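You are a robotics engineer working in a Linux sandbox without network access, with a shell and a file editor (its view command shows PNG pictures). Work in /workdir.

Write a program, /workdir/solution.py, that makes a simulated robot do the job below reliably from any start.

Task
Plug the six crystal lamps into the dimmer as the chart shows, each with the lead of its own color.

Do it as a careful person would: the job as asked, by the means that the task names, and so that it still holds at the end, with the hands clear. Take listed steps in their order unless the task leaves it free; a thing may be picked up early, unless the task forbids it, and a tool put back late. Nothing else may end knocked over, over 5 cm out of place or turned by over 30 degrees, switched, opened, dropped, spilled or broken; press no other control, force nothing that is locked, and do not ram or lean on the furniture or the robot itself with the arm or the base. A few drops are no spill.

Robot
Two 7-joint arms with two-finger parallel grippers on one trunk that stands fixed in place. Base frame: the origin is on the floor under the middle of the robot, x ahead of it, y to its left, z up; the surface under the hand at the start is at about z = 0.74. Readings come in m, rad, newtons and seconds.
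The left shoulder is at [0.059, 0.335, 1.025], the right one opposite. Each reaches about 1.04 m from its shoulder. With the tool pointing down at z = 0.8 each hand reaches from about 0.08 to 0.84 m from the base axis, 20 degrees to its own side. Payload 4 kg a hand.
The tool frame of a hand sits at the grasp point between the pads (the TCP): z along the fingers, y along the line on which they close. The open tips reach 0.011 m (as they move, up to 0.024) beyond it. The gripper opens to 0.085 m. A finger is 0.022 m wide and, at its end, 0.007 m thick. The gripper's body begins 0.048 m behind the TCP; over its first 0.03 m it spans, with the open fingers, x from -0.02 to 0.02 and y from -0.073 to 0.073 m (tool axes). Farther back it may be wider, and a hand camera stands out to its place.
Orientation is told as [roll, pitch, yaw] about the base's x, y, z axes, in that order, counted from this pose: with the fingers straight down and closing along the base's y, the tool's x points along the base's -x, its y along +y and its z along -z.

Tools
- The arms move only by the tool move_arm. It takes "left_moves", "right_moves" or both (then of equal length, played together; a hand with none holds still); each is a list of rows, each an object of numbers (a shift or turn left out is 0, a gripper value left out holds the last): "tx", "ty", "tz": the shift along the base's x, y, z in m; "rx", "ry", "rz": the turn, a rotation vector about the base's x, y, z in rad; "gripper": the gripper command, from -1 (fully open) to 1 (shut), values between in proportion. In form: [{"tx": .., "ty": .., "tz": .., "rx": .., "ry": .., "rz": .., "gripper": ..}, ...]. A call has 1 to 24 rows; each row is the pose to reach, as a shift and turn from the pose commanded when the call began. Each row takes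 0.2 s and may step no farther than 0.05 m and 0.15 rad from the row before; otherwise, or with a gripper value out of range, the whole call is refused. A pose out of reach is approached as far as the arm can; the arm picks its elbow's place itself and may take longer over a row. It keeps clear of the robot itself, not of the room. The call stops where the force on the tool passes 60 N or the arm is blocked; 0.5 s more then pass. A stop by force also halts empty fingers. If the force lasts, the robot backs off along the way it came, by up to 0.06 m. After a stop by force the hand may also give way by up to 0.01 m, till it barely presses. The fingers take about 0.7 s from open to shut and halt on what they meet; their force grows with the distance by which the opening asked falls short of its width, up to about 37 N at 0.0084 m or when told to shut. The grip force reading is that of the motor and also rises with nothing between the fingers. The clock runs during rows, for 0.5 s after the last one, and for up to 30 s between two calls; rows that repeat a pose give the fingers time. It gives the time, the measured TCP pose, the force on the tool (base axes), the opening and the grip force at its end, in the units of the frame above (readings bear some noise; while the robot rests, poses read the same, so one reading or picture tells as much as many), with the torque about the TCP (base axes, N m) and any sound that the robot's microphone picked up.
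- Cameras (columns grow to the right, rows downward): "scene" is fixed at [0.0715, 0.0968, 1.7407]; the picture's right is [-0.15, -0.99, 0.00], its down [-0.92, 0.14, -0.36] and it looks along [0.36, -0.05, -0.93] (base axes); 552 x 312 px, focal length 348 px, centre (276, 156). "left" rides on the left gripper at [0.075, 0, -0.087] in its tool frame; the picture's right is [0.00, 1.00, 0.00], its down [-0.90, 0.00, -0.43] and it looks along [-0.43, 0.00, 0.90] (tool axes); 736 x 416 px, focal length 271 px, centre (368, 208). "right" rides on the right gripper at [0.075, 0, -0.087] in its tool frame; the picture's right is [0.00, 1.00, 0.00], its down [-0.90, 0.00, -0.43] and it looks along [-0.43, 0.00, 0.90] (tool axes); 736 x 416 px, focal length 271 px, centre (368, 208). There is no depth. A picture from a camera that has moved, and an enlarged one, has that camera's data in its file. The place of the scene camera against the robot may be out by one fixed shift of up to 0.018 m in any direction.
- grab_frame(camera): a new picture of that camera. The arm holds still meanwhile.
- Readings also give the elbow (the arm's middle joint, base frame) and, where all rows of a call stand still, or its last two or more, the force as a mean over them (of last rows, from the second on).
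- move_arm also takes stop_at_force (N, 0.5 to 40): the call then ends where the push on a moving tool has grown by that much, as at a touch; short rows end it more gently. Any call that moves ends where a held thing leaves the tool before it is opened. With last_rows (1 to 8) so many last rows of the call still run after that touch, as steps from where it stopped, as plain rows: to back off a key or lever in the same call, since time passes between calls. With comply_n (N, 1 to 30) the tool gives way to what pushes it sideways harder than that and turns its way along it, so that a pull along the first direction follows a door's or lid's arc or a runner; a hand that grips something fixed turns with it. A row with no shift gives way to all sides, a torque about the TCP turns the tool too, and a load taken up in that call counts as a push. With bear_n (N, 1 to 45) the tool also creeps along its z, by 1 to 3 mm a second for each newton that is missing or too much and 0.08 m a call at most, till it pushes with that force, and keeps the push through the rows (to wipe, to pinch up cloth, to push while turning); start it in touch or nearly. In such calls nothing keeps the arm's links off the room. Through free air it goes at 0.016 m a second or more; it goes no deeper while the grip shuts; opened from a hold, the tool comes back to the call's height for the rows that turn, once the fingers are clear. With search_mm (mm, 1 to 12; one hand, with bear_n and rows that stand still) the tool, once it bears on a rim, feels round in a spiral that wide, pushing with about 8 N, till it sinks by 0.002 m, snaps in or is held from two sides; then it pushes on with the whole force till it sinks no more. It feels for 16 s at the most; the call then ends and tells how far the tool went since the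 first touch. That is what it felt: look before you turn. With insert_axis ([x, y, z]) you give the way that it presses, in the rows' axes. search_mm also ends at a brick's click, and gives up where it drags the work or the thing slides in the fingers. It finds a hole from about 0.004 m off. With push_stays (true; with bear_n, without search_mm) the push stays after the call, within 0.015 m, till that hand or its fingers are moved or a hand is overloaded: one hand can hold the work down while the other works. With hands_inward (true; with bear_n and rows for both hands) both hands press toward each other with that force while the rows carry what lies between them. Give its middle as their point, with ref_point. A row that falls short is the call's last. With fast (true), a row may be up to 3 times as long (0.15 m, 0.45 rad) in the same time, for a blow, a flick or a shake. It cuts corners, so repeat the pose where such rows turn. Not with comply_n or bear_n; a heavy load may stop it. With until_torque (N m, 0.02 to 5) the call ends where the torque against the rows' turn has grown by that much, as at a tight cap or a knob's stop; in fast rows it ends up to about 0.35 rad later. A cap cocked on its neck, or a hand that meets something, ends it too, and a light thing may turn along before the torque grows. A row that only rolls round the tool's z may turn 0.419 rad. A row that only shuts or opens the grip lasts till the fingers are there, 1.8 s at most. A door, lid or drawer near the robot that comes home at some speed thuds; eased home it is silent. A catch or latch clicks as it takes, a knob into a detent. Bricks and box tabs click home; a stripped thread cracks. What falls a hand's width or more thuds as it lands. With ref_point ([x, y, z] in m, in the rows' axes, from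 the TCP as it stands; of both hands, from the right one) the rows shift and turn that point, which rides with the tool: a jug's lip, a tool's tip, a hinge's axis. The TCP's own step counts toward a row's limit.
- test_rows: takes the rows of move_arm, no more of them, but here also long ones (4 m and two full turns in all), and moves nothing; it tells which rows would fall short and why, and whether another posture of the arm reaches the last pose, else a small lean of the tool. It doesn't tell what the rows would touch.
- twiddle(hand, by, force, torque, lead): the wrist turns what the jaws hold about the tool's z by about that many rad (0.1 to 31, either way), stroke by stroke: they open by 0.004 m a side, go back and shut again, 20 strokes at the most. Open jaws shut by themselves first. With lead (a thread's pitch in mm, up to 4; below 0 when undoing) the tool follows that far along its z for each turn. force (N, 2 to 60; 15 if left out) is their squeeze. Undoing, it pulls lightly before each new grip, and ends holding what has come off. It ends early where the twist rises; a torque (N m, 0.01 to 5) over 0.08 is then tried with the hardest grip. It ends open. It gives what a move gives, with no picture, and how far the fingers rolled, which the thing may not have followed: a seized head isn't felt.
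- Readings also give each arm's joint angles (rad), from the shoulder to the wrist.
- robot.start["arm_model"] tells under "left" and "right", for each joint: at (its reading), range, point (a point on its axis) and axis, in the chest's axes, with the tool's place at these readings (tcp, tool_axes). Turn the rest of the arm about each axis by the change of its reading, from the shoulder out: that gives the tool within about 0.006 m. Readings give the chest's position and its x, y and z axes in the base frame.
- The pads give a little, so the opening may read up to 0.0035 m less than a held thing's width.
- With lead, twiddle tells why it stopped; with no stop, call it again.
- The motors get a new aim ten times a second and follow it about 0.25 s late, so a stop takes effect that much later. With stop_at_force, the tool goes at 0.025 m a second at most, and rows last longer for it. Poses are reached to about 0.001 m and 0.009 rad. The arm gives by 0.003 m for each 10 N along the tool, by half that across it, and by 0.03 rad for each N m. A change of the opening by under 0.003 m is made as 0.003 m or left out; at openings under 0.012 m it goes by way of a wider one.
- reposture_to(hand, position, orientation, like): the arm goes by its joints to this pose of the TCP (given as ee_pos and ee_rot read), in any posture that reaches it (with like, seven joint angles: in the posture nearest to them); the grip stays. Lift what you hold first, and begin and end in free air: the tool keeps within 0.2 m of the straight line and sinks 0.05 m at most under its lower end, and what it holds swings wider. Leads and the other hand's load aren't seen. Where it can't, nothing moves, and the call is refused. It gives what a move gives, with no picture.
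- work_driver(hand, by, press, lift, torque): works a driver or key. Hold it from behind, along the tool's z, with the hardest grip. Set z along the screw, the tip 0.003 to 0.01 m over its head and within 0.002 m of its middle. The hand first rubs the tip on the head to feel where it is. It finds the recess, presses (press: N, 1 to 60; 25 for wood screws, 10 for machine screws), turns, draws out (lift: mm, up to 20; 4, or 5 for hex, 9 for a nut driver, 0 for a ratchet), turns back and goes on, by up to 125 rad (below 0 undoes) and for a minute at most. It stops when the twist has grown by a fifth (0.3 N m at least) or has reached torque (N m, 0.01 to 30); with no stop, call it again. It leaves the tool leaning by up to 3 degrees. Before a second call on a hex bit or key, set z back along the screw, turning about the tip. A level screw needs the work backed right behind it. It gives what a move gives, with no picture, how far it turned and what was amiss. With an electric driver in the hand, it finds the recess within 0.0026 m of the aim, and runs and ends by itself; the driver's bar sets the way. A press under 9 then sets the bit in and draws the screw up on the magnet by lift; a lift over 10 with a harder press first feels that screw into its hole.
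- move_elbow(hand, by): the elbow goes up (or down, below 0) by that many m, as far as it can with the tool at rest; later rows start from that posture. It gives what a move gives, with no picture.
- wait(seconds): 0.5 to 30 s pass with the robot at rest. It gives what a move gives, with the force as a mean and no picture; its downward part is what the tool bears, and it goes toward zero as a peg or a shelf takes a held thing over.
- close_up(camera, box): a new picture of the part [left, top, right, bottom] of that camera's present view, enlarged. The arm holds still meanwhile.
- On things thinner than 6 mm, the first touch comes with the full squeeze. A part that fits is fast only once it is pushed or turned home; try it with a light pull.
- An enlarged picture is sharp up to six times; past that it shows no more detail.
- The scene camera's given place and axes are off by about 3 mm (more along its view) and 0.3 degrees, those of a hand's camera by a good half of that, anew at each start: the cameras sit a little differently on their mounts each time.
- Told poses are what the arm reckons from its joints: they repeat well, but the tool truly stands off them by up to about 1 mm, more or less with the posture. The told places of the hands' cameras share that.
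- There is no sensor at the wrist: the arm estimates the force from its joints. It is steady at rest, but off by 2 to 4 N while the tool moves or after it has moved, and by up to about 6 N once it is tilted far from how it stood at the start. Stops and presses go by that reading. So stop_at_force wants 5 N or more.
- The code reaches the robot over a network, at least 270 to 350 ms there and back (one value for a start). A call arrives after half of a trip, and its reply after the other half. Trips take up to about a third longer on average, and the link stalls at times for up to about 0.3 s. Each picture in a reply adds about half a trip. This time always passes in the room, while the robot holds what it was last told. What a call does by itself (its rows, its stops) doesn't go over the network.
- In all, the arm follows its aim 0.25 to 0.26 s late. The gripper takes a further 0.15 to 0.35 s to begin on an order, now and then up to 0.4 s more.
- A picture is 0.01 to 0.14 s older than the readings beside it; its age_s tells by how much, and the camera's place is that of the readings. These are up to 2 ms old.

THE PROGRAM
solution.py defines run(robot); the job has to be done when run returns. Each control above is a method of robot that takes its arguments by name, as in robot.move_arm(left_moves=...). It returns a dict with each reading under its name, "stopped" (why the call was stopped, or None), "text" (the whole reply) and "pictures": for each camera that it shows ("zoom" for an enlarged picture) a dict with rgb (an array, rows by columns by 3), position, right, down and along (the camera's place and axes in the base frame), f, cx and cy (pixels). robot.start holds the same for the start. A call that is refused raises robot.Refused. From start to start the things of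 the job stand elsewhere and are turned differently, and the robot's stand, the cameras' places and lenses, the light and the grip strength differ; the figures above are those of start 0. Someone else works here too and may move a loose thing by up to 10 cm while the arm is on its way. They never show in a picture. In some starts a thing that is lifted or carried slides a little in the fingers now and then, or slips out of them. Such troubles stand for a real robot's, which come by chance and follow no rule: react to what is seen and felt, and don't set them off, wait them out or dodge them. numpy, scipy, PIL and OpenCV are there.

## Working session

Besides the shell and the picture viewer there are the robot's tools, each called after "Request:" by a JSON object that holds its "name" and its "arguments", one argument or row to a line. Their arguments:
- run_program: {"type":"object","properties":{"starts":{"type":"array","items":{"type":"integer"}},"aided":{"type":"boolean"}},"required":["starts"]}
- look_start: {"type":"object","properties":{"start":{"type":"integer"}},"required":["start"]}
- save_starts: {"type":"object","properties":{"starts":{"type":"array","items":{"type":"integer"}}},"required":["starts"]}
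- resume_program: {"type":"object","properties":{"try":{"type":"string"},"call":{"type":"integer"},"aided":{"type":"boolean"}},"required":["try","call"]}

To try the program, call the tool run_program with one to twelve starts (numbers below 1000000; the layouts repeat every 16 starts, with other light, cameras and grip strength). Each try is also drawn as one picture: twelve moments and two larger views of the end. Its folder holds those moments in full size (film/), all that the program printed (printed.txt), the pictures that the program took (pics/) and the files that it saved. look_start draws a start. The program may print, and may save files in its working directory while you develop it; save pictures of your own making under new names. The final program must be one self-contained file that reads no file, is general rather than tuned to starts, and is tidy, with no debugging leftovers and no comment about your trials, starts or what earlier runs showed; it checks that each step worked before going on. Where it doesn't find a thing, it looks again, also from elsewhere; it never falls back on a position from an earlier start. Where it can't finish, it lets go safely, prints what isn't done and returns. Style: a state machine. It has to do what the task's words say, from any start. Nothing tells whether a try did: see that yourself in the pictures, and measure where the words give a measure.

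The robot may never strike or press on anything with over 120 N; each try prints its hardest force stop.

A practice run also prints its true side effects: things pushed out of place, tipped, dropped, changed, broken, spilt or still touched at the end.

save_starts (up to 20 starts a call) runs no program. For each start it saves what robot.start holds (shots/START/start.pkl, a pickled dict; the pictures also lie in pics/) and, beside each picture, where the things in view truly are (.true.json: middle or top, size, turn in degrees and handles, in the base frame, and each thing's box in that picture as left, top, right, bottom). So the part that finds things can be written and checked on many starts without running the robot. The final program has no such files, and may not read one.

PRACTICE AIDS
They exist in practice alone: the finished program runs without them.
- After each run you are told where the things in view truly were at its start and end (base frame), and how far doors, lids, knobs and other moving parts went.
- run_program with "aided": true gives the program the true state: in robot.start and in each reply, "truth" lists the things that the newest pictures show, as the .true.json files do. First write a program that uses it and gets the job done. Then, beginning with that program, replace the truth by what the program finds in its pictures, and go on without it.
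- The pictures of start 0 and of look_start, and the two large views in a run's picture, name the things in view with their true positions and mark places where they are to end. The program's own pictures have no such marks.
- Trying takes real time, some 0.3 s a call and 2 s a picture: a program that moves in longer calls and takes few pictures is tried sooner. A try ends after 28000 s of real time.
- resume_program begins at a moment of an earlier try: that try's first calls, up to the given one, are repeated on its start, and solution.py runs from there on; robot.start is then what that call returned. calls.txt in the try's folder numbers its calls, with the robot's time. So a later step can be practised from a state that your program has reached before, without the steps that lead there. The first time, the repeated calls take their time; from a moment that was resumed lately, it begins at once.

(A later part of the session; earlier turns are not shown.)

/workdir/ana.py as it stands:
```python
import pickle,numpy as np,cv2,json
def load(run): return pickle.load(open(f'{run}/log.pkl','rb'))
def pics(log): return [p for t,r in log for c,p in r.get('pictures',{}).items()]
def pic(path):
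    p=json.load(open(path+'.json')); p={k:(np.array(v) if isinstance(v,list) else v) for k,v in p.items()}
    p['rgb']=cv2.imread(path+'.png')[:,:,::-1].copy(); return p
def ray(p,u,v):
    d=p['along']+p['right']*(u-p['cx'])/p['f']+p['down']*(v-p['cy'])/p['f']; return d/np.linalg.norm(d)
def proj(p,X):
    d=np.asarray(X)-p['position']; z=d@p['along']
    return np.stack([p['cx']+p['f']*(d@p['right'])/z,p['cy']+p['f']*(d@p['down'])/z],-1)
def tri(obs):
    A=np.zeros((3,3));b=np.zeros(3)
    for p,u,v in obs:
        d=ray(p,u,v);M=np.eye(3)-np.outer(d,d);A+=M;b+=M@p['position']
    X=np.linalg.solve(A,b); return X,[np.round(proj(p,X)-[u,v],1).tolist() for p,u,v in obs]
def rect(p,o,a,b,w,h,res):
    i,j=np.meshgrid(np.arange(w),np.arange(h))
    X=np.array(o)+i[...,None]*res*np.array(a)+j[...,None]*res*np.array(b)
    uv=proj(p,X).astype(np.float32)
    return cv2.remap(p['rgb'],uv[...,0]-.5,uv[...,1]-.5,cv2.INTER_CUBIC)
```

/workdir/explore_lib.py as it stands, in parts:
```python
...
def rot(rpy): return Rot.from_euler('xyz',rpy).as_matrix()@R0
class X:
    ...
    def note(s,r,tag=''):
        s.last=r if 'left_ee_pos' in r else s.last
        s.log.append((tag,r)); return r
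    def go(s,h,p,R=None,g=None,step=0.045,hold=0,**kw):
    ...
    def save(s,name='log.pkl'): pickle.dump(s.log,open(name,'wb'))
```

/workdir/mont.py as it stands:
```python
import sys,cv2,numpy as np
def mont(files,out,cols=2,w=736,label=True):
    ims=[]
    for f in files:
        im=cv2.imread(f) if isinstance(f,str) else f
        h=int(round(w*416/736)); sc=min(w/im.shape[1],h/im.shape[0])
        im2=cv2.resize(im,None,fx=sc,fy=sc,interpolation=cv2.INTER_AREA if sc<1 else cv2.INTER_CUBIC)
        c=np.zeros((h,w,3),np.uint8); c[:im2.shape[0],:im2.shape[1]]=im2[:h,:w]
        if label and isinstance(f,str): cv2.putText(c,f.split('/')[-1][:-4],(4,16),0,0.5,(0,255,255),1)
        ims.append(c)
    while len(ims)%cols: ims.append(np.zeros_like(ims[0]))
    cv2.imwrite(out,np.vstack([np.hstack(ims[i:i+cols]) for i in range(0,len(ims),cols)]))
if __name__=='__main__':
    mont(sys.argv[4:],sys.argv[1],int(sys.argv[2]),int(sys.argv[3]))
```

View /workdir/v/m.png

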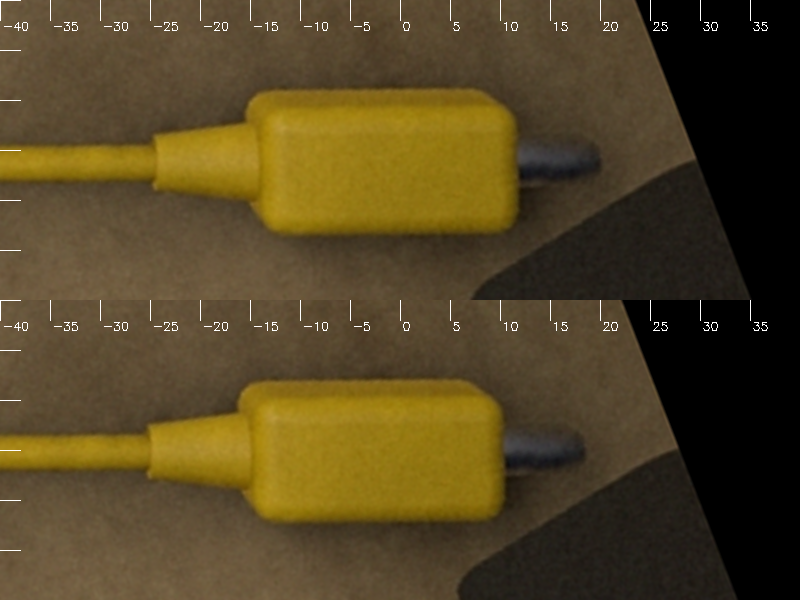

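Request:
{"name": "resume_program", "arguments": {
  "try": "003_start0",
  "call": 16,
  "aided": true
}}

```text
start 0: the program ran to its end; ended at 42 s after 26 calls; force stops 0; side effects: none; picture: runs/004_start0/film.png
truly, at the start (base frame, m): yellow lead middle [0.375, 0.312, 0.743]; yellow plug middle [0.468, 0.383, 0.746], turned -69.0 degrees; yellow plug middle [0.492, 0.32, 0.746], turned -69.0 degrees; purple lead middle [0.259, 0.116, 0.741]; purple plug middle [0.377, 0.117, 0.747], turned -106.0 degrees; purple plug middle [0.358, 0.052, 0.746], turned -106.0 degrees; pink lead middle [0.365, 0.099, 0.743]; pink plug middle [0.483, 0.097, 0.746], turned -107.0 degrees; pink plug middle [0.462, 0.032, 0.746], turned -108.0 degrees; green lead middle [0.37, -0.08, 0.743]; green plug middle [0.474, -0.135, 0.746], turned -101.0 degrees; green plug middle [0.488, -0.068, 0.746], turned -101.0 degrees; white lead middle [0.273, -0.199, 0.742]; white plug middle [0.39, -0.203, 0.746], turned -75.0 degrees; white plug middle [0.373, -0.138, 0.746], turned -75.0 degrees; blue lead middle [0.377, -0.352, 0.743]
truly, at the end (base frame, m): yellow lead middle [0.39, 0.29, 0.743]; yellow plug middle [0.468, 0.383, 0.746], turned -69.0 degrees; yellow plug middle [0.524, 0.258, 0.746], turned -87.0 degrees; purple lead middle [0.259, 0.116, 0.741]; purple plug middle [0.377, 0.117, 0.747], turned -106.0 degrees; purple plug middle [0.358, 0.052, 0.746], turned -106.0 degrees; pink lead middle [0.365, 0.099, 0.743]; pink plug middle [0.483, 0.097, 0.746], turned -107.0 degrees; pink plug middle [0.462, 0.032, 0.746], turned -108.0 degrees; green lead middle [0.37, -0.08, 0.743]; green plug middle [0.474, -0.135, 0.746], turned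 -101.0 degrees; green plug middle [0.488, -0.068, 0.746], turned -101.0 degrees; white lead middle [0.273, -0.199, 0.742]; white plug middle [0.39, -0.203, 0.746], turned -75.0 degrees; white plug middle [0.373, -0.138, 0.746], turned -75.0 degrees; blue lead middle [0.377, -0.352, 0.743]
.788] [0.002, -0.434, 0.004] F [-3.4, 0.8, 1.2] gap 0.0129 36.7 stop None [] t 22.9 wall 1478.5
[0.524, 0.254, 0.766] []
go left [0.5178 0.255  0.7874] -> [0.5128, 0.2546, 0.7881] [0.002, -0.433, 0.002] F [-7.1, 0.2, 2.8] gap 0.0129 37.0 stop None [] t 24.8 wall 1480.2
[0.524, 0.254, 0.766] []
go left [0.5198 0.255  0.7874] -> [0.5129, 0.2546, 0.7881] [0.003, -0.431, 0.0] F [-11.3, 0.6, 5.7] gap 0.0129 37.1 stop None [] t 26.7 wall 1481.8
[0.524, 0.254, 0.766] []
go left [0.5218 0.255  0.7874] -> [0.5129, 0.2545, 0.7881] [0.004, -0.428, 0.002] F [-15.0, 1.0, 7.2] gap 0.0129 36.6 stop None [] t 28.6 wall 1483.7
[0.524, 0.254, 0.766] []
go left [0.5238 0.255  0.7874] -> [0.5135, 0.2544, 0.7865] [0.003, -0.422, 0.0] F [-18.2, 0.5, 6.3] gap 0.0129 36.6 stop None [] t 30.5 wall 1485.6
[0.524, 0.255, 0.765] []
go left [0.5258 0.255  0.7874] -> [0.5135, 0.2544, 0.7866] [0.005, -0.419, -0.002] F [-20.9, -0.3, 6.8] gap 0.0129 36.7 stop None [] t 32.5 wall 1487.3
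[0.524, 0.255, 0.765] []
go left [0.5278 0.255  0.7874] -> [0.5136, 0.2544, 0.7866] [0.005, -0.417, -0.002] F [-22.5, 0.2, 7.4] gap 0.0129 36.8 stop None [] t 34.4 wall 1489.0
[0.524, 0.255, 0.765] []
go left [0.5298 0.255  0.7874] -> [0.5137, 0.2543, 0.7862] [0.005, -0.414, 0.0] F [-25.6, 0.6, 8.2] gap 0.0129 36.5 stop None [] t 36.3 wall 1490.7
[0.524, 0.255, 0.764] []
time: 36.3
left_ee_pos: [0.5137, 0.2543, 0.7862]
left_ee_rot: [0.005, -0.414, 0.0]
left_ft_force: [-25.6, 0.6, 8.2]
left_mean force: [-25.59, 0.57, 8.33]
left_moment: [-0.33, 0.69, -0.16]
left_finger_gap: 0.0129
left_finger_force: 36.5
left_joint angles: [0.599, 0.656, 0.511, 2.229, 1.14, -0.222, 1.724]
left_elbow: [0.2781, 0.189, 1.356]
right_ee_pos: [0.3985, -0.2287, 1.0992]
right_ee_rot: [0.0, -0.003, 0.0]
right_ft_force: [-0.6, 0.1, 0.5]
right_mean force: [-0.56, 0.14, 0.53]
right_moment: [-0.04, -0.23, -0.1]
right_finger_gap: 0.0851
right_finger_force: 0.1
right_joint angles: [-0.737, 0.476, -1.574, 1.559, 0.478, 1.581, 2.311]
right_elbow: [0.1909, -0.4648, 1.4019]
left joints allow a turn about the tool's z of: [1.571, -6.283]
chest position: [-0.0007, -0.0001, 1.0248]
chest axes: [[1.0, 0.0, 0.0008], [0.0, 1.0, 0.0001], [-0.0008, -0.0001, 1.0]]
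go left [0.5198 0.255  0.7874] -> [0.5202, 0.2543, 0.7881] [0.002, -0.44, 0.002] F [2.1, 0.5, -0.2] gap 0.0259 0.2 stop None [] t 38.8 wall 1493.5
go left [0.5138 0.255  0.8274] -> [0.5136, 0.2546, 0.8269] [0.002, -0.44, 0.002] F [2.6, 0.3, -1.7] gap 0.0259 0.1 stop None [] t 41.1 wall 1494.5
```

```bash
cd /workdir; P=runs/004_start0/pics; ls $P | grep png; head -8 runs/004_start0/printed.txt | cut -c1-220; python3 -c "
import cv2,glob,numpy as np
from mont import mont
fs=sorted(glob.glob('$P/*left.png'))
ims=[cv2.imread(f)[200:320,262:474] for f in [fs[-12],fs[-10],fs[-6],fs[-2]]]
mont(ims+[sorted(glob.glob('$P/*zoom.png'))[-1],fs[-1]],'v/m.png',2,736)
"
```

```text
019_scene.png
021_left.png
023_left.png
026_left.png
028_left.png
030_left.png
033_left.png
035_left.png
037_left.png
040_left.png
042_left.png
044_left.png
045_zoom.png
049_left.png
go left [0.5098 0.255  0.7874] -> [0.5097, 0.2552, 0.7877] [0.002, -0.443, -0.002] F [0.6, -0.1, -1.6] gap 0.0129 36.4 stop None [] t 17.1 wall 1472.8
[0.521, 0.255, 0.766] []
go left [0.5118 0.255  0.7874] -> [0.5115, 0.2546, 0.7875] [0.002, -0.443, -0.002] F [0.6, 0.2, -1.2] gap 0.0129 36.7 stop None [] t 19.0 wall 1474.6
[0.523, 0.255, 0.766] []
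go left [0.5138 0.255  0.7874] -> [0.5126, 0.2547, 0.7878] [0.002, -0.443, -0.002] F [-0.7, 0.4, -0.4] gap 0.0129 37.0 stop None [] t 20.9 wall 1476.5
[0.524, 0.254, 0.766] []
go left [0.5158 0.255  0.7874] -> [0.5128, 0.2545, 0.788] [0.002, -0.434, 0.004] F [-3.4, 0.8, 1.2] gap 0.0129 36.7 stop None [] t 22.9 wall 1478.5
[0.524, 0.254, 0.766] []
```

View /workdir/v/m.png

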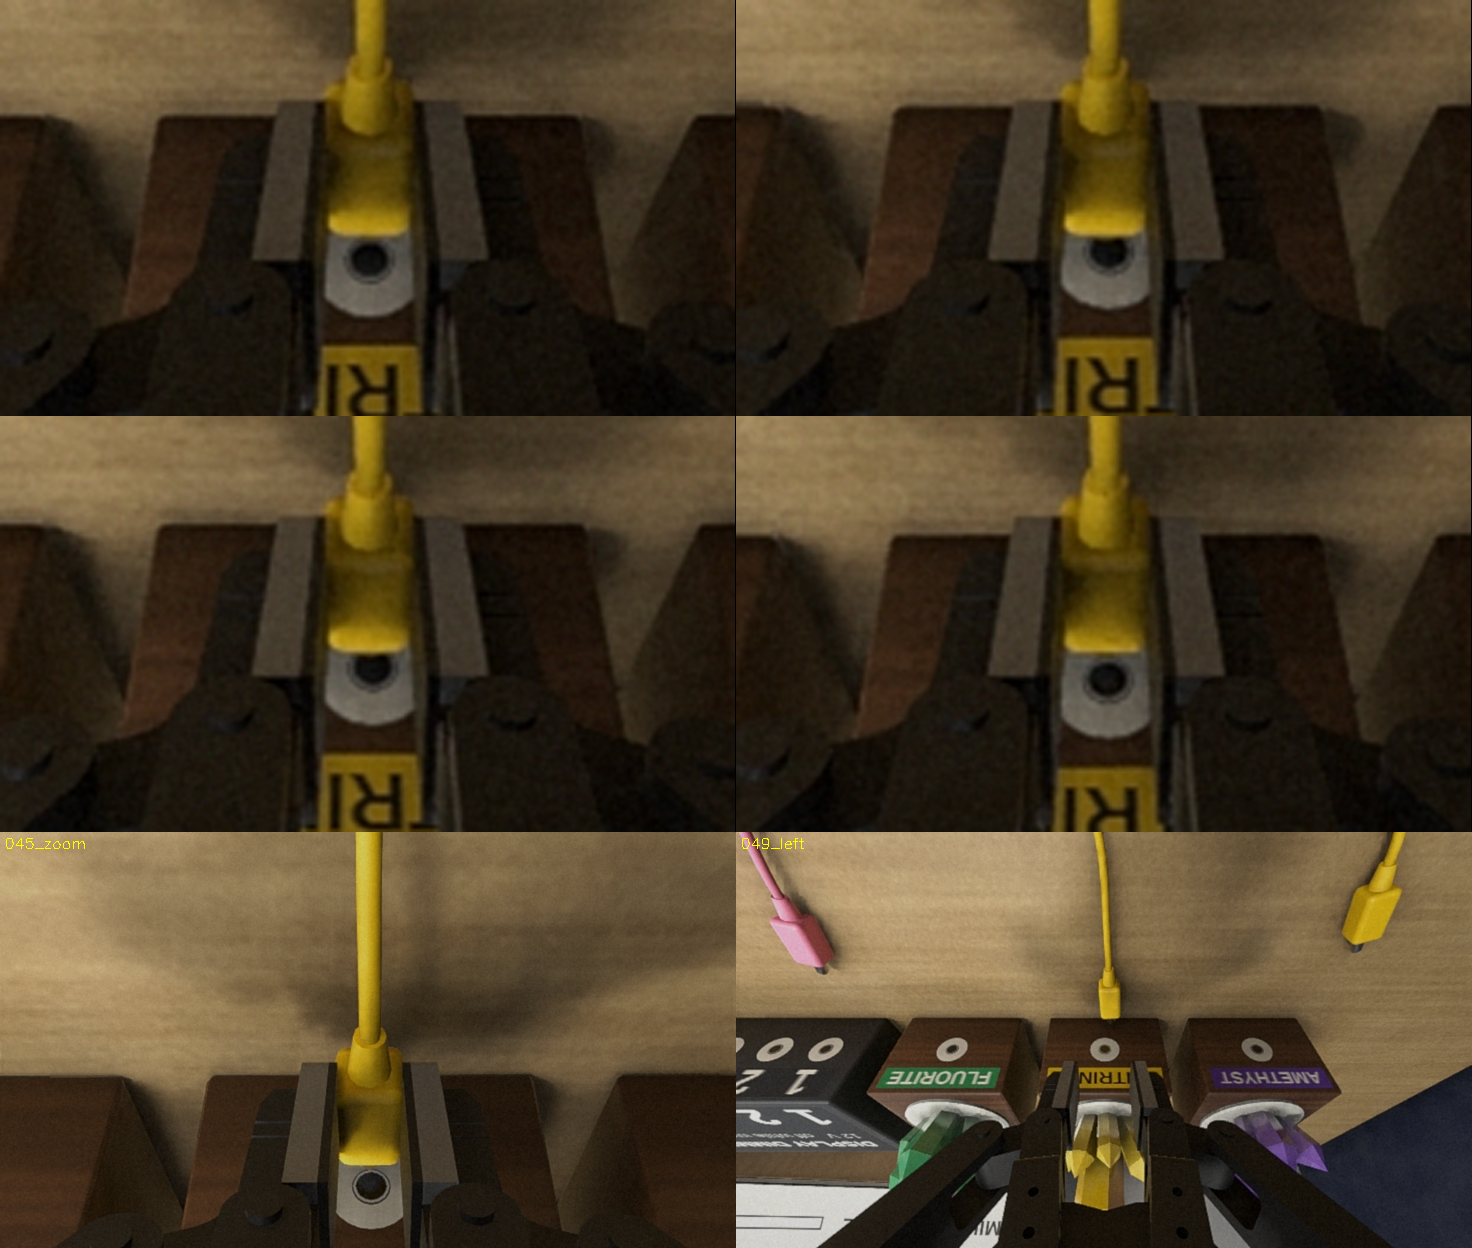

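```bash
cd /workdir; cat explore_lib.py - > solution.py <<'EOF'
def run(robot):
    x=X(robot)
    def shot(h,p,rpy):
        r=x.go(h,p,rot(rpy)); q=robot.grab_frame(camera=h); q['read']={k:v for k,v in r.items() if k.startswith(h)}; q['hand']=h
        x.note(q,'shot')
    x.go('right',[0.40,-0.45,1.05],rot([0,-0.3,0]))
    for h,s in (('left',1),('right',-1)):
        shot(h,[0.45,0.05*s,0.95],[0,-0.9,0])
        shot(h,[0.45,0.05*s,0.88],[0,-0.44,0])
        shot(h,[0.40,0.05*s,0.81],[0,-0.44,0])
        shot(h,[0.49,0.05*s,0.81],[0,-0.44,0])
        shot(h,[0.50,0.0*s,0.85],[0,-0.44,0])
        shot(h,[0.48,0.0*s,0.81],[0,0,0])
        shot(h,[0.48,0.08*s,0.83],[0,-0.44,0.5])
        shot(h,[0.48,0.08*s,0.83],[0,-0.44,-0.5])
        shot(h,[0.48,0.08*s,0.83],[0,-0.8,0])
        shot(h,[0.48,0.08*s,0.83],[0.4,-0.44,0])
        shot(h,[0.49,0.2*s,0.81],[0,-0.44,0])
        shot(h,[0.49,0.3*s,0.86],[0,-0.44,0])
        x.go(h,[0.40,0.45*s,1.05],rot([0,-0.3,0]))
    x.save()
EOF
```

```text
(no output)
```

Request:
{"name": "run_program", "arguments": {
  "starts": [0,1,4],
  "aided": true
}}

```text
start 0: the program ran to its end; ended at 67 s after 51 calls; force stops 0; side effects: none; picture: runs/005_start0/film.png
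truly, at the start (base frame, m): yellow lead middle [0.375, 0.312, 0.743]; yellow plug middle [0.468, 0.383, 0.746], turned -69.0 degrees; yellow plug middle [0.492, 0.32, 0.746], turned -69.0 degrees; purple lead middle [0.259, 0.116, 0.741]; purple plug middle [0.377, 0.117, 0.747], turned -106.0 degrees; purple plug middle [0.358, 0.052, 0.746], turned -106.0 degrees; pink lead middle [0.365, 0.099, 0.743]; pink plug middle [0.483, 0.097, 0.746], turned -107.0 degrees; pink plug middle [0.462, 0.032, 0.746], turned -108.0 degrees; green lead middle [0.37, -0.08, 0.743]; green plug middle [0.474, -0.135, 0.746], turned -101.0 degrees; green plug middle [0.488, -0.068, 0.746], turned -101.0 degrees; white lead middle [0.273, -0.199, 0.742]; white plug middle [0.39, -0.203, 0.746], turned -75.0 degrees; white plug middle [0.373, -0.138, 0.746], turned -75.0 degrees; blue lead middle [0.377, -0.352, 0.743]
truly, at the end (base frame, m): yellow lead middle [0.375, 0.312, 0.743]; yellow plug middle [0.468, 0.383, 0.746], turned -69.0 degrees; yellow plug middle [0.492, 0.32, 0.746], turned -69.0 degrees; purple lead middle [0.259, 0.116, 0.741]; purple plug middle [0.377, 0.117, 0.747], turned -106.0 degrees; purple plug middle [0.358, 0.052, 0.746], turned -106.0 degrees; pink lead middle [0.365, 0.099, 0.743]; pink plug middle [0.483, 0.097, 0.746], turned -107.0 degrees; pink plug middle [0.462, 0.032, 0.746], turned -108.0 degrees; green lead middle [0.37, -0.08, 0.743]; green plug middle [0.474, -0.135, 0.746], turned -101.0 degrees; green plug middle [0.488, -0.068, 0.746], turned -101.0 degrees; white lead middle [0.273, -0.199, 0.742]; white plug middle [0.39, -0.203, 0.746], turned -75.0 degrees; white plug middle [0.373, -0.138, 0.746], turned -75.0 degrees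; blue lead middle [0.377, -0.352, 0.743]
94] [0.4, -0.44, 0.0] F [1.6, 1.4, -0.8] gap 0.0851 0.1 stop None [] t 27.0 wall 1594.1
go left [0.49 0.2  0.81] -> [0.4895, 0.1998, 0.8107] [-0.007, -0.44, 0.003] F [4.0, 1.9, -2.1] gap 0.0851 0.0 stop None [] t 29.2 wall 1595.5
go left [0.49 0.3  0.86] -> [0.49, 0.3001, 0.8602] [-0.005, -0.44, 0.002] F [3.3, 1.9, -0.7] gap 0.0851 0.0 stop None [] t 31.2 wall 1596.8
go left [0.4  0.45 1.05] -> [0.4097, 0.4317, 1.0278] [0.0, -0.323, -0.002] F [1.7, 1.3, -2.7] gap 0.0851 0.1 stop stopped in row 6 (left hand): the arm was blocked; the commanded pose is now the measured one [] t 34.3 wall 1598.5
go right [ 0.45 -0.05  0.95] -> [0.4509, -0.0513, 0.951] [0.005, -0.894, -0.003] F [0.1, 0.4, 2.6] gap 0.0851 0.0 stop None [] t 39.1 wall 1600.8
go right [ 0.45 -0.05  0.88] -> [0.4498, -0.0499, 0.88] [0.005, -0.436, -0.004] F [0.8, 1.0, 2.6] gap 0.0851 0.1 stop None [] t 42.0 wall 1602.5
go right [ 0.4  -0.05  0.81] -> [0.3998, -0.0507, 0.8103] [0.005, -0.436, -0.004] F [1.1, 1.2, 2.2] gap 0.0851 0.1 stop None [] t 43.8 wall 1604.6
go right [ 0.49 -0.05  0.81] -> [0.4907, -0.0513, 0.8105] [0.003, -0.431, -0.003] F [-1.4, 0.5, 0.7] gap 0.0851 0.1 stop None [] t 45.5 wall 1605.9
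go right [ 0.5  -0.    0.85] -> [0.4997, -0.0005, 0.8505] [0.003, -0.434, -0.004] F [2.1, -1.2, 1.1] gap 0.0851 0.1 stop None [] t 47.4 wall 1607.1
go right [ 0.48 -0.    0.81] -> [0.4807, -0.0002, 0.8094] [0.003, 0.004, 0.0] F [1.3, -0.7, 1.7] gap 0.0851 0.0 stop None [] t 50.3 wall 1608.8
go right [ 0.48 -0.08  0.83] -> [0.4809, -0.0806, 0.8301] [0.002, -0.436, 0.503] F [1.6, 1.5, 0.9] gap 0.0851 0.0 stop None [] t 52.6 wall 1610.4
go right [ 0.48 -0.08  0.83] -> [0.4805, -0.0801, 0.8307] [0.007, -0.437, -0.499] F [0.6, 1.2, 1.5] gap 0.0851 0.2 stop None [] t 56.3 wall 1612.5
go right [ 0.48 -0.08  0.83] -> [0.4807, -0.0797, 0.8304] [0.009, -0.798, -0.004] F [-0.3, 0.4, 1.7] gap 0.0851 0.2 stop None [] t 58.6 wall 1614.0
go right [ 0.48 -0.08  0.83] -> [0.4801, -0.0803, 0.831] [0.398, -0.436, 0.0] F [1.6, 0.6, -1.2] gap 0.0851 0.0 stop None [] t 60.7 wall 1615.5
go right [ 0.49 -0.2   0.81] -> [0.4904, -0.2009, 0.8106] [0.007, -0.44, -0.002] F [0.1, 2.1, 1.8] gap 0.0851 0.0 stop None [] t 62.6 wall 1616.8
go right [ 0.49 -0.3   0.86] -> [0.4906, -0.3009, 0.8604] [0.007, -0.44, 0.0] F [-0.6, 1.5, 1.1] gap 0.0851 0.0 stop None [] t 64.5 wall 1618.2
go right [ 0.4  -0.45  1.05] -> [0.4006, -0.4503, 1.0498] [0.011, -0.297, 0.002] F [1.2, 1.6, -1.6] gap 0.0851 0.1 stop None [] t 67.1 wall 1619.8

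start 1: the program ran to its end; ended at 69 s after 51 calls; force stops 0; side effects: none; picture: runs/005_start1/film.png
truly, at the start (base frame, m): yellow lead middle [0.332, 0.317, 0.743]; yellow plug middle [0.45, 0.308, 0.746], turned -111.0 degrees; yellow plug middle [0.425, 0.244, 0.746], turned -111.0 degrees; purple lead middle [0.286, 0.19, 0.743]; purple plug middle [0.403, 0.178, 0.746], turned -112.0 degrees; purple plug middle [0.377, 0.115, 0.746], turned -112.0 degrees; pink lead middle [0.265, -0.059, 0.744]; pink plug middle [0.383, -0.057, 0.746], turned -105.0 degrees; pink plug middle [0.363, -0.127, 0.747], turned -107.0 degrees; green lead middle [0.333, -0.134, 0.743]; green plug middle [0.446, -0.18, 0.746], turned -96.0 degrees; green plug middle [0.443, -0.111, 0.746], turned -104.0 degrees; white lead middle [0.295, -0.285, 0.743]; white plug middle [0.409, -0.315, 0.746], turned -88.0 degrees; white plug middle [0.407, -0.247, 0.746], turned -88.0 degrees; blue lead middle [0.302, -0.442, 0.743]
truly, at the end (base frame, m): yellow lead middle [0.332, 0.317, 0.743]; yellow plug middle [0.45, 0.308, 0.746], turned -111.0 degrees; yellow plug middle [0.425, 0.244, 0.746], turned -111.0 degrees; purple lead middle [0.286, 0.19, 0.743]; purple plug middle [0.403, 0.178, 0.746], turned -112.0 degrees; pink lead middle [0.265, -0.059, 0.744]; pink plug middle [0.383, -0.057, 0.746], turned -105.0 degrees; pink plug middle [0.363, -0.127, 0.747], turned -107.0 degrees; green lead middle [0.333, -0.134, 0.743]; green plug middle [0.446, -0.18, 0.746], turned -96.0 degrees; green plug middle [0.443, -0.111, 0.746], turned -104.0 degrees; white lead middle [0.295, -0.285, 0.743]; white plug middle [0.409, -0.315, 0.746], turned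 -88.0 degrees; white plug middle [0.407, -0.247, 0.746], turned -88.0 degrees; blue lead middle [0.302, -0.442, 0.743]; blue plug middle [0.42, -0.443, 0.746], turned -74.0 degrees
[] t 24.6 wall 1592.9
go left [0.48 0.08 0.83] -> [0.4796, 0.0793, 0.8311] [0.396, -0.44, 0.0] F [0.7, -1.0, 0.9] gap 0.0853 0.1 stop None [] t 27.0 wall 1594.4
go left [0.49 0.2  0.81] -> [0.4893, 0.1994, 0.8105] [-0.005, -0.442, 0.002] F [1.2, -0.7, 0.6] gap 0.0853 0.1 stop None [] t 29.2 wall 1595.8
go left [0.49 0.3  0.86] -> [0.4895, 0.3001, 0.8613] [-0.003, -0.442, 0.002] F [1.3, 0.7, -0.6] gap 0.0853 0.1 stop None [] t 31.2 wall 1597.1
go left [0.4  0.45 1.05] -> [0.4001, 0.4499, 1.0506] [-0.005, -0.3, 0.0] F [3.2, -0.1, -0.9] gap 0.0853 0.1 stop None [] t 34.8 wall 1599.0
go right [ 0.45 -0.05  0.95] -> [0.4502, -0.049, 0.9497] [-0.004, -0.899, 0.0] F [2.7, -0.9, 1.2] gap 0.0853 0.0 stop None [] t 38.3 wall 1600.5
go right [ 0.45 -0.05  0.88] -> [0.45, -0.0498, 0.8802] [0.004, -0.445, 0.0] F [1.0, 0.2, 0.9] gap 0.0853 0.1 stop None [] t 41.5 wall 1602.2
go right [ 0.4  -0.05  0.81] -> [0.3998, -0.0504, 0.8103] [-0.004, -0.441, 0.002] F [3.4, -3.0, -1.2] gap 0.0853 0.1 stop None [] t 43.2 wall 1604.6
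go right [ 0.49 -0.05  0.81] -> [0.4824, -0.0504, 0.8094] [-0.011, -0.429, 0.005] F [-13.5, -1.3, 1.3] gap 0.0855 0.9 stop None [] t 44.9 wall 1606.0
go right [ 0.5  -0.    0.85] -> [0.4999, 0.0002, 0.85] [-0.005, -0.438, 0.001] F [2.6, -1.3, 2.5] gap 0.0853 0.0 stop None [] t 46.7 wall 1607.2
go right [ 0.48 -0.    0.81] -> [0.4801, 0.0003, 0.8103] [-0.003, -0.002, 0.0] F [0.5, -0.3, 0.1] gap 0.0853 0.1 stop None [] t 48.8 wall 1608.5
go right [ 0.48 -0.08  0.83] -> [0.4789, -0.0704, 0.8284] [-0.005, -0.398, 0.441] F [0.7, -0.5, -1.2] gap 0.0853 0.1 stop None [] t 51.2 wall 1609.9
go right [ 0.48 -0.08  0.83] -> [0.4787, -0.0702, 0.8288] [-0.005, -0.403, -0.558] F [0.8, -0.7, -0.1] gap 0.0853 0.2 stop None [] t 54.0 wall 1611.5
go right [ 0.48 -0.08  0.83] -> [0.4794, -0.0704, 0.828] [0.015, -0.758, -0.066] F [1.9, -1.4, 0.6] gap 0.0853 0.0 stop None [] t 56.4 wall 1613.0
go right [ 0.48 -0.08  0.83] -> [0.4795, -0.0708, 0.8302] [0.384, -0.387, -0.037] F [2.2, 0.3, 3.8] gap 0.0855 0.0 stop None [] t 59.4 wall 1614.7
go right [ 0.49 -0.2   0.81] -> [0.4875, -0.184, 0.816] [0.017, -0.403, -0.047] F [-3.3, 7.3, 12.5] gap 0.0855 1.1 stop None [] t 62.4 wall 1616.6
go right [ 0.49 -0.3   0.86] -> [0.4886, -0.2907, 0.8583] [-0.007, -0.4, -0.054] F [1.8, -0.4, 1.2] gap 0.0853 0.1 stop None [] t 64.5 wall 1618.0
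go right [ 0.4  -0.45  1.05] -> [0.3978, -0.4398, 1.0479] [-0.012, -0.258, -0.052] F [0.4, -0.2, -0.2] gap 0.0853 0.0 stop None [] t 68.5 wall 1620.3

start 4: the program ran to its end; ended at 75 s after 51 calls; force stops 0; side effects: none; picture: runs/005_start4/film.png
truly, at the start (base frame, m): yellow lead middle [0.285, 0.327, 0.743]; yellow plug middle [0.403, 0.335, 0.746], turned -103.0 degrees; yellow plug middle [0.388, 0.269, 0.746], turned -103.0 degrees; purple lead middle [0.374, 0.209, 0.743]; purple plug middle [0.48, 0.26, 0.746], turned -81.0 degrees; purple plug middle [0.491, 0.193, 0.746], turned -81.0 degrees; pink lead middle [0.39, -0.002, 0.743]; pink plug middle [0.468, 0.087, 0.746], turned -58.0 degrees; pink plug middle [0.504, 0.029, 0.746], turned -58.0 degrees; green lead middle [0.365, -0.13, 0.743]; green plug middle [0.481, -0.113, 0.746], turned -65.0 degrees; green plug middle [0.453, -0.051, 0.746], turned -65.0 degrees; white lead middle [0.361, -0.187, 0.744]; white plug middle [0.476, -0.219, 0.746], turned -87.0 degrees; white plug middle [0.473, -0.151, 0.747], turned -89.0 degrees; blue lead middle [0.333, -0.329, 0.743]
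truly, at the end (base frame, m): yellow lead middle [0.285, 0.327, 0.743]; yellow plug middle [0.403, 0.335, 0.746], turned -103.0 degrees; yellow plug middle [0.388, 0.269, 0.746], turned -103.0 degrees; purple lead middle [0.374, 0.209, 0.743]; purple plug middle [0.48, 0.26, 0.746], turned -81.0 degrees; purple plug middle [0.491, 0.193, 0.746], turned -81.0 degrees; pink lead middle [0.39, -0.002, 0.743]; pink plug middle [0.468, 0.087, 0.746], turned -58.0 degrees; pink plug middle [0.504, 0.029, 0.746], turned -58.0 degrees; green lead middle [0.365, -0.13, 0.743]; green plug middle [0.481, -0.113, 0.746], turned -65.0 degrees; green plug middle [0.453, -0.051, 0.746], turned -65.0 degrees; white lead middle [0.361, -0.187, 0.744]; white plug middle [0.476, -0.219, 0.746], turned -87.0 degrees; white plug middle [0.473, -0.151, 0.747], turned -89.0 degrees; blue lead middle [0.333, -0.329, 0.743]
l 1595.1
go left [0.48 0.08 0.83] -> [0.4801, 0.0798, 0.8301] [0.401, -0.443, 0.001] F [-0.5, 1.1, 1.8] gap 0.0852 0.0 stop None [] t 30.6 wall 1596.7
go left [0.49 0.2  0.81] -> [0.4906, 0.2002, 0.8102] [0.002, -0.436, 0.0] F [-0.4, -0.4, 0.6] gap 0.0852 0.0 stop None [] t 33.2 wall 1598.2
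go left [0.49 0.3  0.86] -> [0.4901, 0.299, 0.8595] [0.004, -0.436, -0.002] F [-1.4, -0.9, 0.0] gap 0.0852 0.0 stop None [] t 36.0 wall 1599.8
go left [0.4  0.45 1.05] -> [0.4001, 0.4496, 1.0499] [0.002, -0.302, -0.005] F [-0.2, 0.4, 0.9] gap 0.0852 0.1 stop None [] t 39.9 wall 1602.1
go right [ 0.45 -0.05  0.95] -> [0.4499, -0.0496, 0.9498] [-0.005, -0.901, 0.002] F [1.0, 0.1, -3.0] gap 0.0852 0.1 stop None [] t 43.7 wall 1604.6
go right [ 0.45 -0.05  0.88] -> [0.4493, -0.0496, 0.8803] [-0.001, -0.44, -0.002] F [0.4, -2.5, 0.1] gap 0.0852 0.0 stop None [] t 46.1 wall 1606.2
go right [ 0.4  -0.05  0.81] -> [0.4002, -0.0503, 0.8101] [-0.002, -0.441, 0.0] F [1.1, -1.2, -1.6] gap 0.0852 0.0 stop None [] t 48.1 wall 1607.6
go right [ 0.49 -0.05  0.81] -> [0.4906, -0.0497, 0.8099] [-0.003, -0.436, 0.0] F [0.4, -0.4, -2.9] gap 0.0852 0.1 stop None [] t 49.9 wall 1608.9
go right [ 0.5  -0.    0.85] -> [0.5001, 0.0001, 0.8498] [-0.003, -0.438, -0.002] F [0.0, -2.7, -1.2] gap 0.0852 0.0 stop None [] t 51.8 wall 1610.3
go right [ 0.48 -0.    0.81] -> [0.48, 0.0004, 0.8102] [0.002, -0.002, 0.003] F [2.2, -0.9, -1.1] gap 0.0852 0.0 stop None [] t 54.1 wall 1611.9
go right [ 0.48 -0.08  0.83] -> [0.4787, -0.0714, 0.8281] [-0.007, -0.402, 0.442] F [1.1, -0.9, -1.1] gap 0.0852 0.1 stop None [] t 56.5 wall 1613.9
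go right [ 0.48 -0.08  0.83] -> [0.4792, -0.0706, 0.8283] [-0.009, -0.396, -0.559] F [1.7, -0.8, -0.1] gap 0.0852 0.0 stop None [] t 59.6 wall 1615.8
go right [ 0.48 -0.08  0.83] -> [0.4794, -0.0706, 0.8282] [0.016, -0.757, -0.07] F [1.8, -1.4, -0.7] gap 0.0852 0.1 stop None [] t 62.0 wall 1617.7
go right [ 0.48 -0.08  0.83] -> [0.4797, -0.0712, 0.8283] [0.379, -0.383, -0.03] F [0.2, -0.8, 0.4] gap 0.0852 0.0 stop None [] t 65.2 wall 1619.6
go right [ 0.49 -0.2   0.81] -> [0.4896, -0.1911, 0.8084] [-0.004, -0.4, -0.054] F [1.8, -0.6, -0.6] gap 0.0852 0.1 stop None [] t 68.2 wall 1621.5
go right [ 0.49 -0.3   0.86] -> [0.4882, -0.2909, 0.8581] [-0.002, -0.4, -0.054] F [1.0, 0.5, -1.7] gap 0.0852 0.1 stop None [] t 70.5 wall 1623.0
go right [ 0.4  -0.45  1.05] -> [0.3987, -0.4407, 1.0484] [-0.016, -0.264, -0.051] F [1.4, 1.3, -1.8] gap 0.0852 0.0 stop None [] t 74.7 wall 1625.4
```

```bash
cd /workdir; python3 -c "
from ana import *
for s in [0,1,4]:
    L=load(f'runs/005_start{s}')
    for t,r in L:
        if t=='go':
            ex=[l for l in r['text'].split('\n') if not (l.startswith(('left_','right_','time','chest')) or 'joints allow' in l)]
            if ex: print(s,r['time'],ex,r['left_joint angles'],r['left_elbow'],r['right_joint angles'],r['right_elbow'])
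L=load(f'runs/005_start1')
for t,r in L:
    if t=='go': print(r['time'],r['left_joint angles'],r['left_elbow']) if r['time']<35 else print(r['time'],r['right_joint angles'],r['right_elbow'])
print(list(L[0][1]))
"
```

```text
0 34.3 ['the left upper arm leant on something, up to 16 N', 'stops so far: 1', 'stopped in row 6 (left hand): the arm was blocked; the commanded pose is now the measured one'] [-1.656, 0.578, -1.861, 1.991, 0.698, 1.072, 2.714] [0.0271, 0.5529, 1.38] [-1.587, 0.757, -2.004, 1.916, 0.826, 1.339, 2.594] [0.041, -0.6147, 1.3349]
0 39.1 ['the left upper arm leant on something, up to 10 N', 'stops so far: 1'] [-1.655, 0.578, -1.861, 1.991, 0.698, 1.072, 2.712] [0.0281, 0.5529, 1.381] [0.281, 0.709, -1.159, 2.201, 1.695, 1.421, 0.747] [0.321, -0.264, 1.3479]
0 42.0 ['the left upper arm leant on something, up to 12 N', 'stops so far: 1'] [-1.655, 0.578, -1.861, 1.991, 0.698, 1.072, 2.712] [0.0282, 0.5529, 1.3799] [0.047, 0.864, -1.269, 1.981, 1.422, 1.208, 1.185] [0.376, -0.325, 1.303]
0 43.8 ['the left upper arm leant on something, up to 9 N', 'stops so far: 1'] [-1.655, 0.578, -1.861, 1.991, 0.698, 1.072, 2.712] [0.0282, 0.5529, 1.3799] [0.187, 0.962, -1.162, 2.149, 1.599, 1.196, 0.859] [0.3972, -0.2751, 1.2701]
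0 45.5 ['the left upper arm leant on something, up to 11 N', 'stops so far: 1'] [-1.653, 0.578, -1.861, 1.991, 0.698, 1.072, 2.712] [0.0282, 0.5529, 1.3799] [0.063, 1.014, -1.134, 1.944, 1.6, 1.143, 1.159] [0.414, -0.317, 1.2522]
0 47.4 ['the left upper arm leant on something, up to 10 N', 'stops so far: 1'] [-1.655, 0.578, -1.861, 1.991, 0.698, 1.072, 2.712] [0.0282, 0.5529, 1.3799] [0.155, 0.988, -1.175, 1.777, 1.484, 1.216, 1.272] [0.405, -0.2849, 1.261]
0 50.3 ['the left upper arm leant on something, up to 11 N', 'stops so far: 1'] [-1.653, 0.578, -1.861, 1.991, 0.698, 1.072, 2.712] [0.0282, 0.5529, 1.3799] [0.091, 1.178, -1.253, 1.473, 1.131, 1.316, 1.7] [0.4461, -0.3049, 1.1919]
0 52.6 ['the left upper arm leant on something, up to 18 N', 'stops so far: 1'] [-1.653, 0.579, -1.861, 1.991, 0.698, 1.073, 2.712] [0.0282, 0.5529, 1.3799] [-0.241, 1.031, -1.314, 2.1, 1.676, 0.993, 1.702] [0.405, -0.4249, 1.246]
0 56.3 ['the left upper arm leant on something, up to 13 N', 'stops so far: 1'] [-1.653, 0.578, -1.861, 1.991, 0.7, 1.073, 2.712] [0.0282, 0.5529, 1.3799] [0.131, 0.998, -1.145, 1.847, 1.421, 1.353, 0.798] [0.4091, -0.2931, 1.2581]
0 58.6 ['the left upper arm leant on something, up to 8 N', 'stops so far: 1'] [-1.653, 0.578, -1.861, 1.991, 0.7, 1.073, 2.712] [0.0282, 0.5529, 1.3799] [0.227, 0.979, -0.995, 2.264, 1.99, 1.386, 0.606] [0.399, -0.26, 1.2642]
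0 60.7 ['the left upper arm leant on something, up to 19 N', 'stops so far: 1'] [-1.653, 0.579, -1.861, 1.991, 0.7, 1.073, 2.712] [0.0282, 0.5529, 1.3799] [-0.354, 0.969, -1.196, 2.217, 1.955, 0.675, 1.082] [0.379, -0.4582, 1.2681]
0 62.6 ['the left upper arm leant on something, up to 13 N', 'stops so far: 1'] [-1.653, 0.578, -1.861, 1.991, 0.7, 1.073, 2.712] [0.0282, 0.5529, 1.3799] [-0.297, 0.845, -1.038, 2.225, 1.735, 0.86, 1.19] [0.3551, -0.4289, 1.3079]
0 64.5 ['the left upper arm leant on something, up to 19 N', 'stops so far: 1'] [-1.653, 0.579, -1.861, 1.991, 0.698, 1.073, 2.712] [0.0282, 0.5529, 1.3799] [-0.709, 0.686, -1.147, 2.255, 1.555, 0.682, 1.597] [0.2531, -0.507, 1.3539]
0 67.1 ['the left upper arm leant on something, up to 20 N', 'stops so far: 1'] [-1.653, 0.579, -1.861, 1.991, 0.698, 1.073, 2.712] [0.0282, 0.5529, 1.3799] [-1.555, 0.799, -2.026, 1.913, 0.855, 1.381, 2.56] [0.05, -0.628, 1.322]
1 51.2 ['right hand out of reach, approached as far as the arm can: row 5 (row 5: joint 3, 7 at its end (1 is at the shoulder); short by 0.01 m and 0.07 rad)'] [-1.82, 0.442, -1.826, 1.916, 0.473, 1.068, 3.004] [0.0039, 0.4948, 1.408] [-2.555, -0.539, -3.063, 2.077, -0.012, 0.129, 3.065] [0.2301, -0.195, 1.386]
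4 56.5 ['right hand out of reach, approached as far as the arm can: row 5 (row 5: joint 3, 7 at its end (1 is at the shoulder); short by 0.01 m and 0.07 rad)'] [-1.817, 0.447, -1.833, 1.922, 0.489, 1.066, 2.99] [0.0038, 0.4981, 1.4069] [-2.557, -0.539, -3.065, 2.082, 0.007, 0.122, 3.049] [0.23, -0.1951, 1.386]
2.5 [0.365, 0.403, -0.344, 1.194, 0.133, 1.564, 2.457] [0.215, 0.277, 1.4128]
5.5 [0.873, 0.407, -0.267, 2.217, 1.588, 0.871, 0.707] [0.1699, 0.2069, 1.4121]
7.8 [0.459, 0.508, -0.503, 1.997, 1.056, 0.668, 1.419] [0.244, 0.2462, 1.3939]
9.6 [0.897, 0.569, -0.047, 2.175, 1.272, 0.396, 1.012] [0.206, 0.1559, 1.3788]
11.3 [0.653, 0.646, -0.147, 1.981, 1.126, 0.414, 1.377] [0.264, 0.181, 1.3612]
13.1 [0.628, 0.646, -0.281, 1.792, 0.937, 0.621, 1.555] [0.2671, 0.1869, 1.3621]
15.4 [0.337, 0.869, -0.586, 1.485, 0.546, 0.951, 2.063] [0.3631, 0.2299, 1.2991]
17.9 [0.707, 0.644, -0.131, 1.862, 0.84, 0.707, 1.161] [0.2551, 0.1702, 1.3619]
21.0 [0.408, 0.536, -0.19, 2.14, 1.33, 0.126, 1.782] [0.2579, 0.2499, 1.3871]
24.6 [1.614, 0.946, 1.061, 2.309, 0.433, -0.311, 1.67] [0.0539, -0.015, 1.2661]
27.0 [1.264, 0.796, 0.59, 1.759, 0.269, 0.716, 2.025] [0.1581, 0.0429, 1.3169]
29.2 [0.709, 0.56, 0.407, 2.264, 0.682, -0.075, 2.047] [0.2349, 0.1879, 1.38]
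31.2 [0.045, 0.367, -0.061, 2.283, 0.862, 0.08, 2.196] [0.2111, 0.3289, 1.4179]
34.8 [-1.826, 0.442, -1.827, 1.916, 0.471, 1.066, 3.005] [0.0031, 0.4949, 1.4079]
38.3 [-1.332, -0.63, -2.028, 2.199, 1.285, 0.15, 0.939] [-0.014, -0.0881, 1.3609]
41.5 [-2.258, -0.45, -2.979, 2.012, 0.588, 0.414, 1.883] [0.1631, -0.176, 1.403]
43.2 [-1.948, -0.604, -2.691, 2.162, 0.562, 0.15, 1.745] [0.1328, -0.0992, 1.37]
44.9 [-2.262, -0.648, -2.892, 1.976, 0.567, 0.244, 1.908] [0.2092, -0.1221, 1.3598]
46.7 [-2.203, -0.634, -2.885, 1.792, 0.356, 0.435, 2.086] [0.1931, -0.1171, 1.363]
48.8 [-2.452, -0.78, -3.025, 1.497, -0.101, 0.871, 2.599] [0.2771, -0.1269, 1.323]
51.2 [-2.555, -0.539, -3.063, 2.077, -0.012, 0.129, 3.065] [0.2301, -0.195, 1.386]
54.0 [-1.892, -0.791, -2.349, 1.789, -0.264, 0.609, 2.119] [0.1399, -0.038, 1.3179]
56.4 [-1.698, -0.831, -2.288, 2.203, -0.101, -0.169, 2.25] [0.084, -0.0159, 1.305]
59.4 [-2.683, -0.543, -3.03, 2.196, 1.208, -0.279, 1.541] [0.2481, -0.2171, 1.3849]
62.4 [-2.368, -0.581, -2.602, 2.185, 1.937, -0.155, 0.763] [0.2148, -0.1541, 1.3749]
64.5 [-2.529, -0.454, -2.447, 2.225, 2.094, -0.284, 0.894] [0.2041, -0.208, 1.401]
68.5 [-2.155, -0.442, -1.237, 1.909, 2.503, -1.251, 1.025] [0.1541, -0.1698, 1.4031]
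['stopped', 'text', 'time', 'left_ee_pos', 'left_ee_rot', 'left_ft_force', 'left_moment', 'left_finger_gap', 'left_finger_force', 'left_joint angles', 'left_elbow', 'right_ee_pos', 'right_ee_rot', 'right_ft_force', 'right_moment', 'right_finger_gap', 'right_finger_force', 'right_joint angles', 'right_elbow', "right joints allow a turn about the tool's z of", 'chest position', 'chest axes', 'truth', 'pictures']
```

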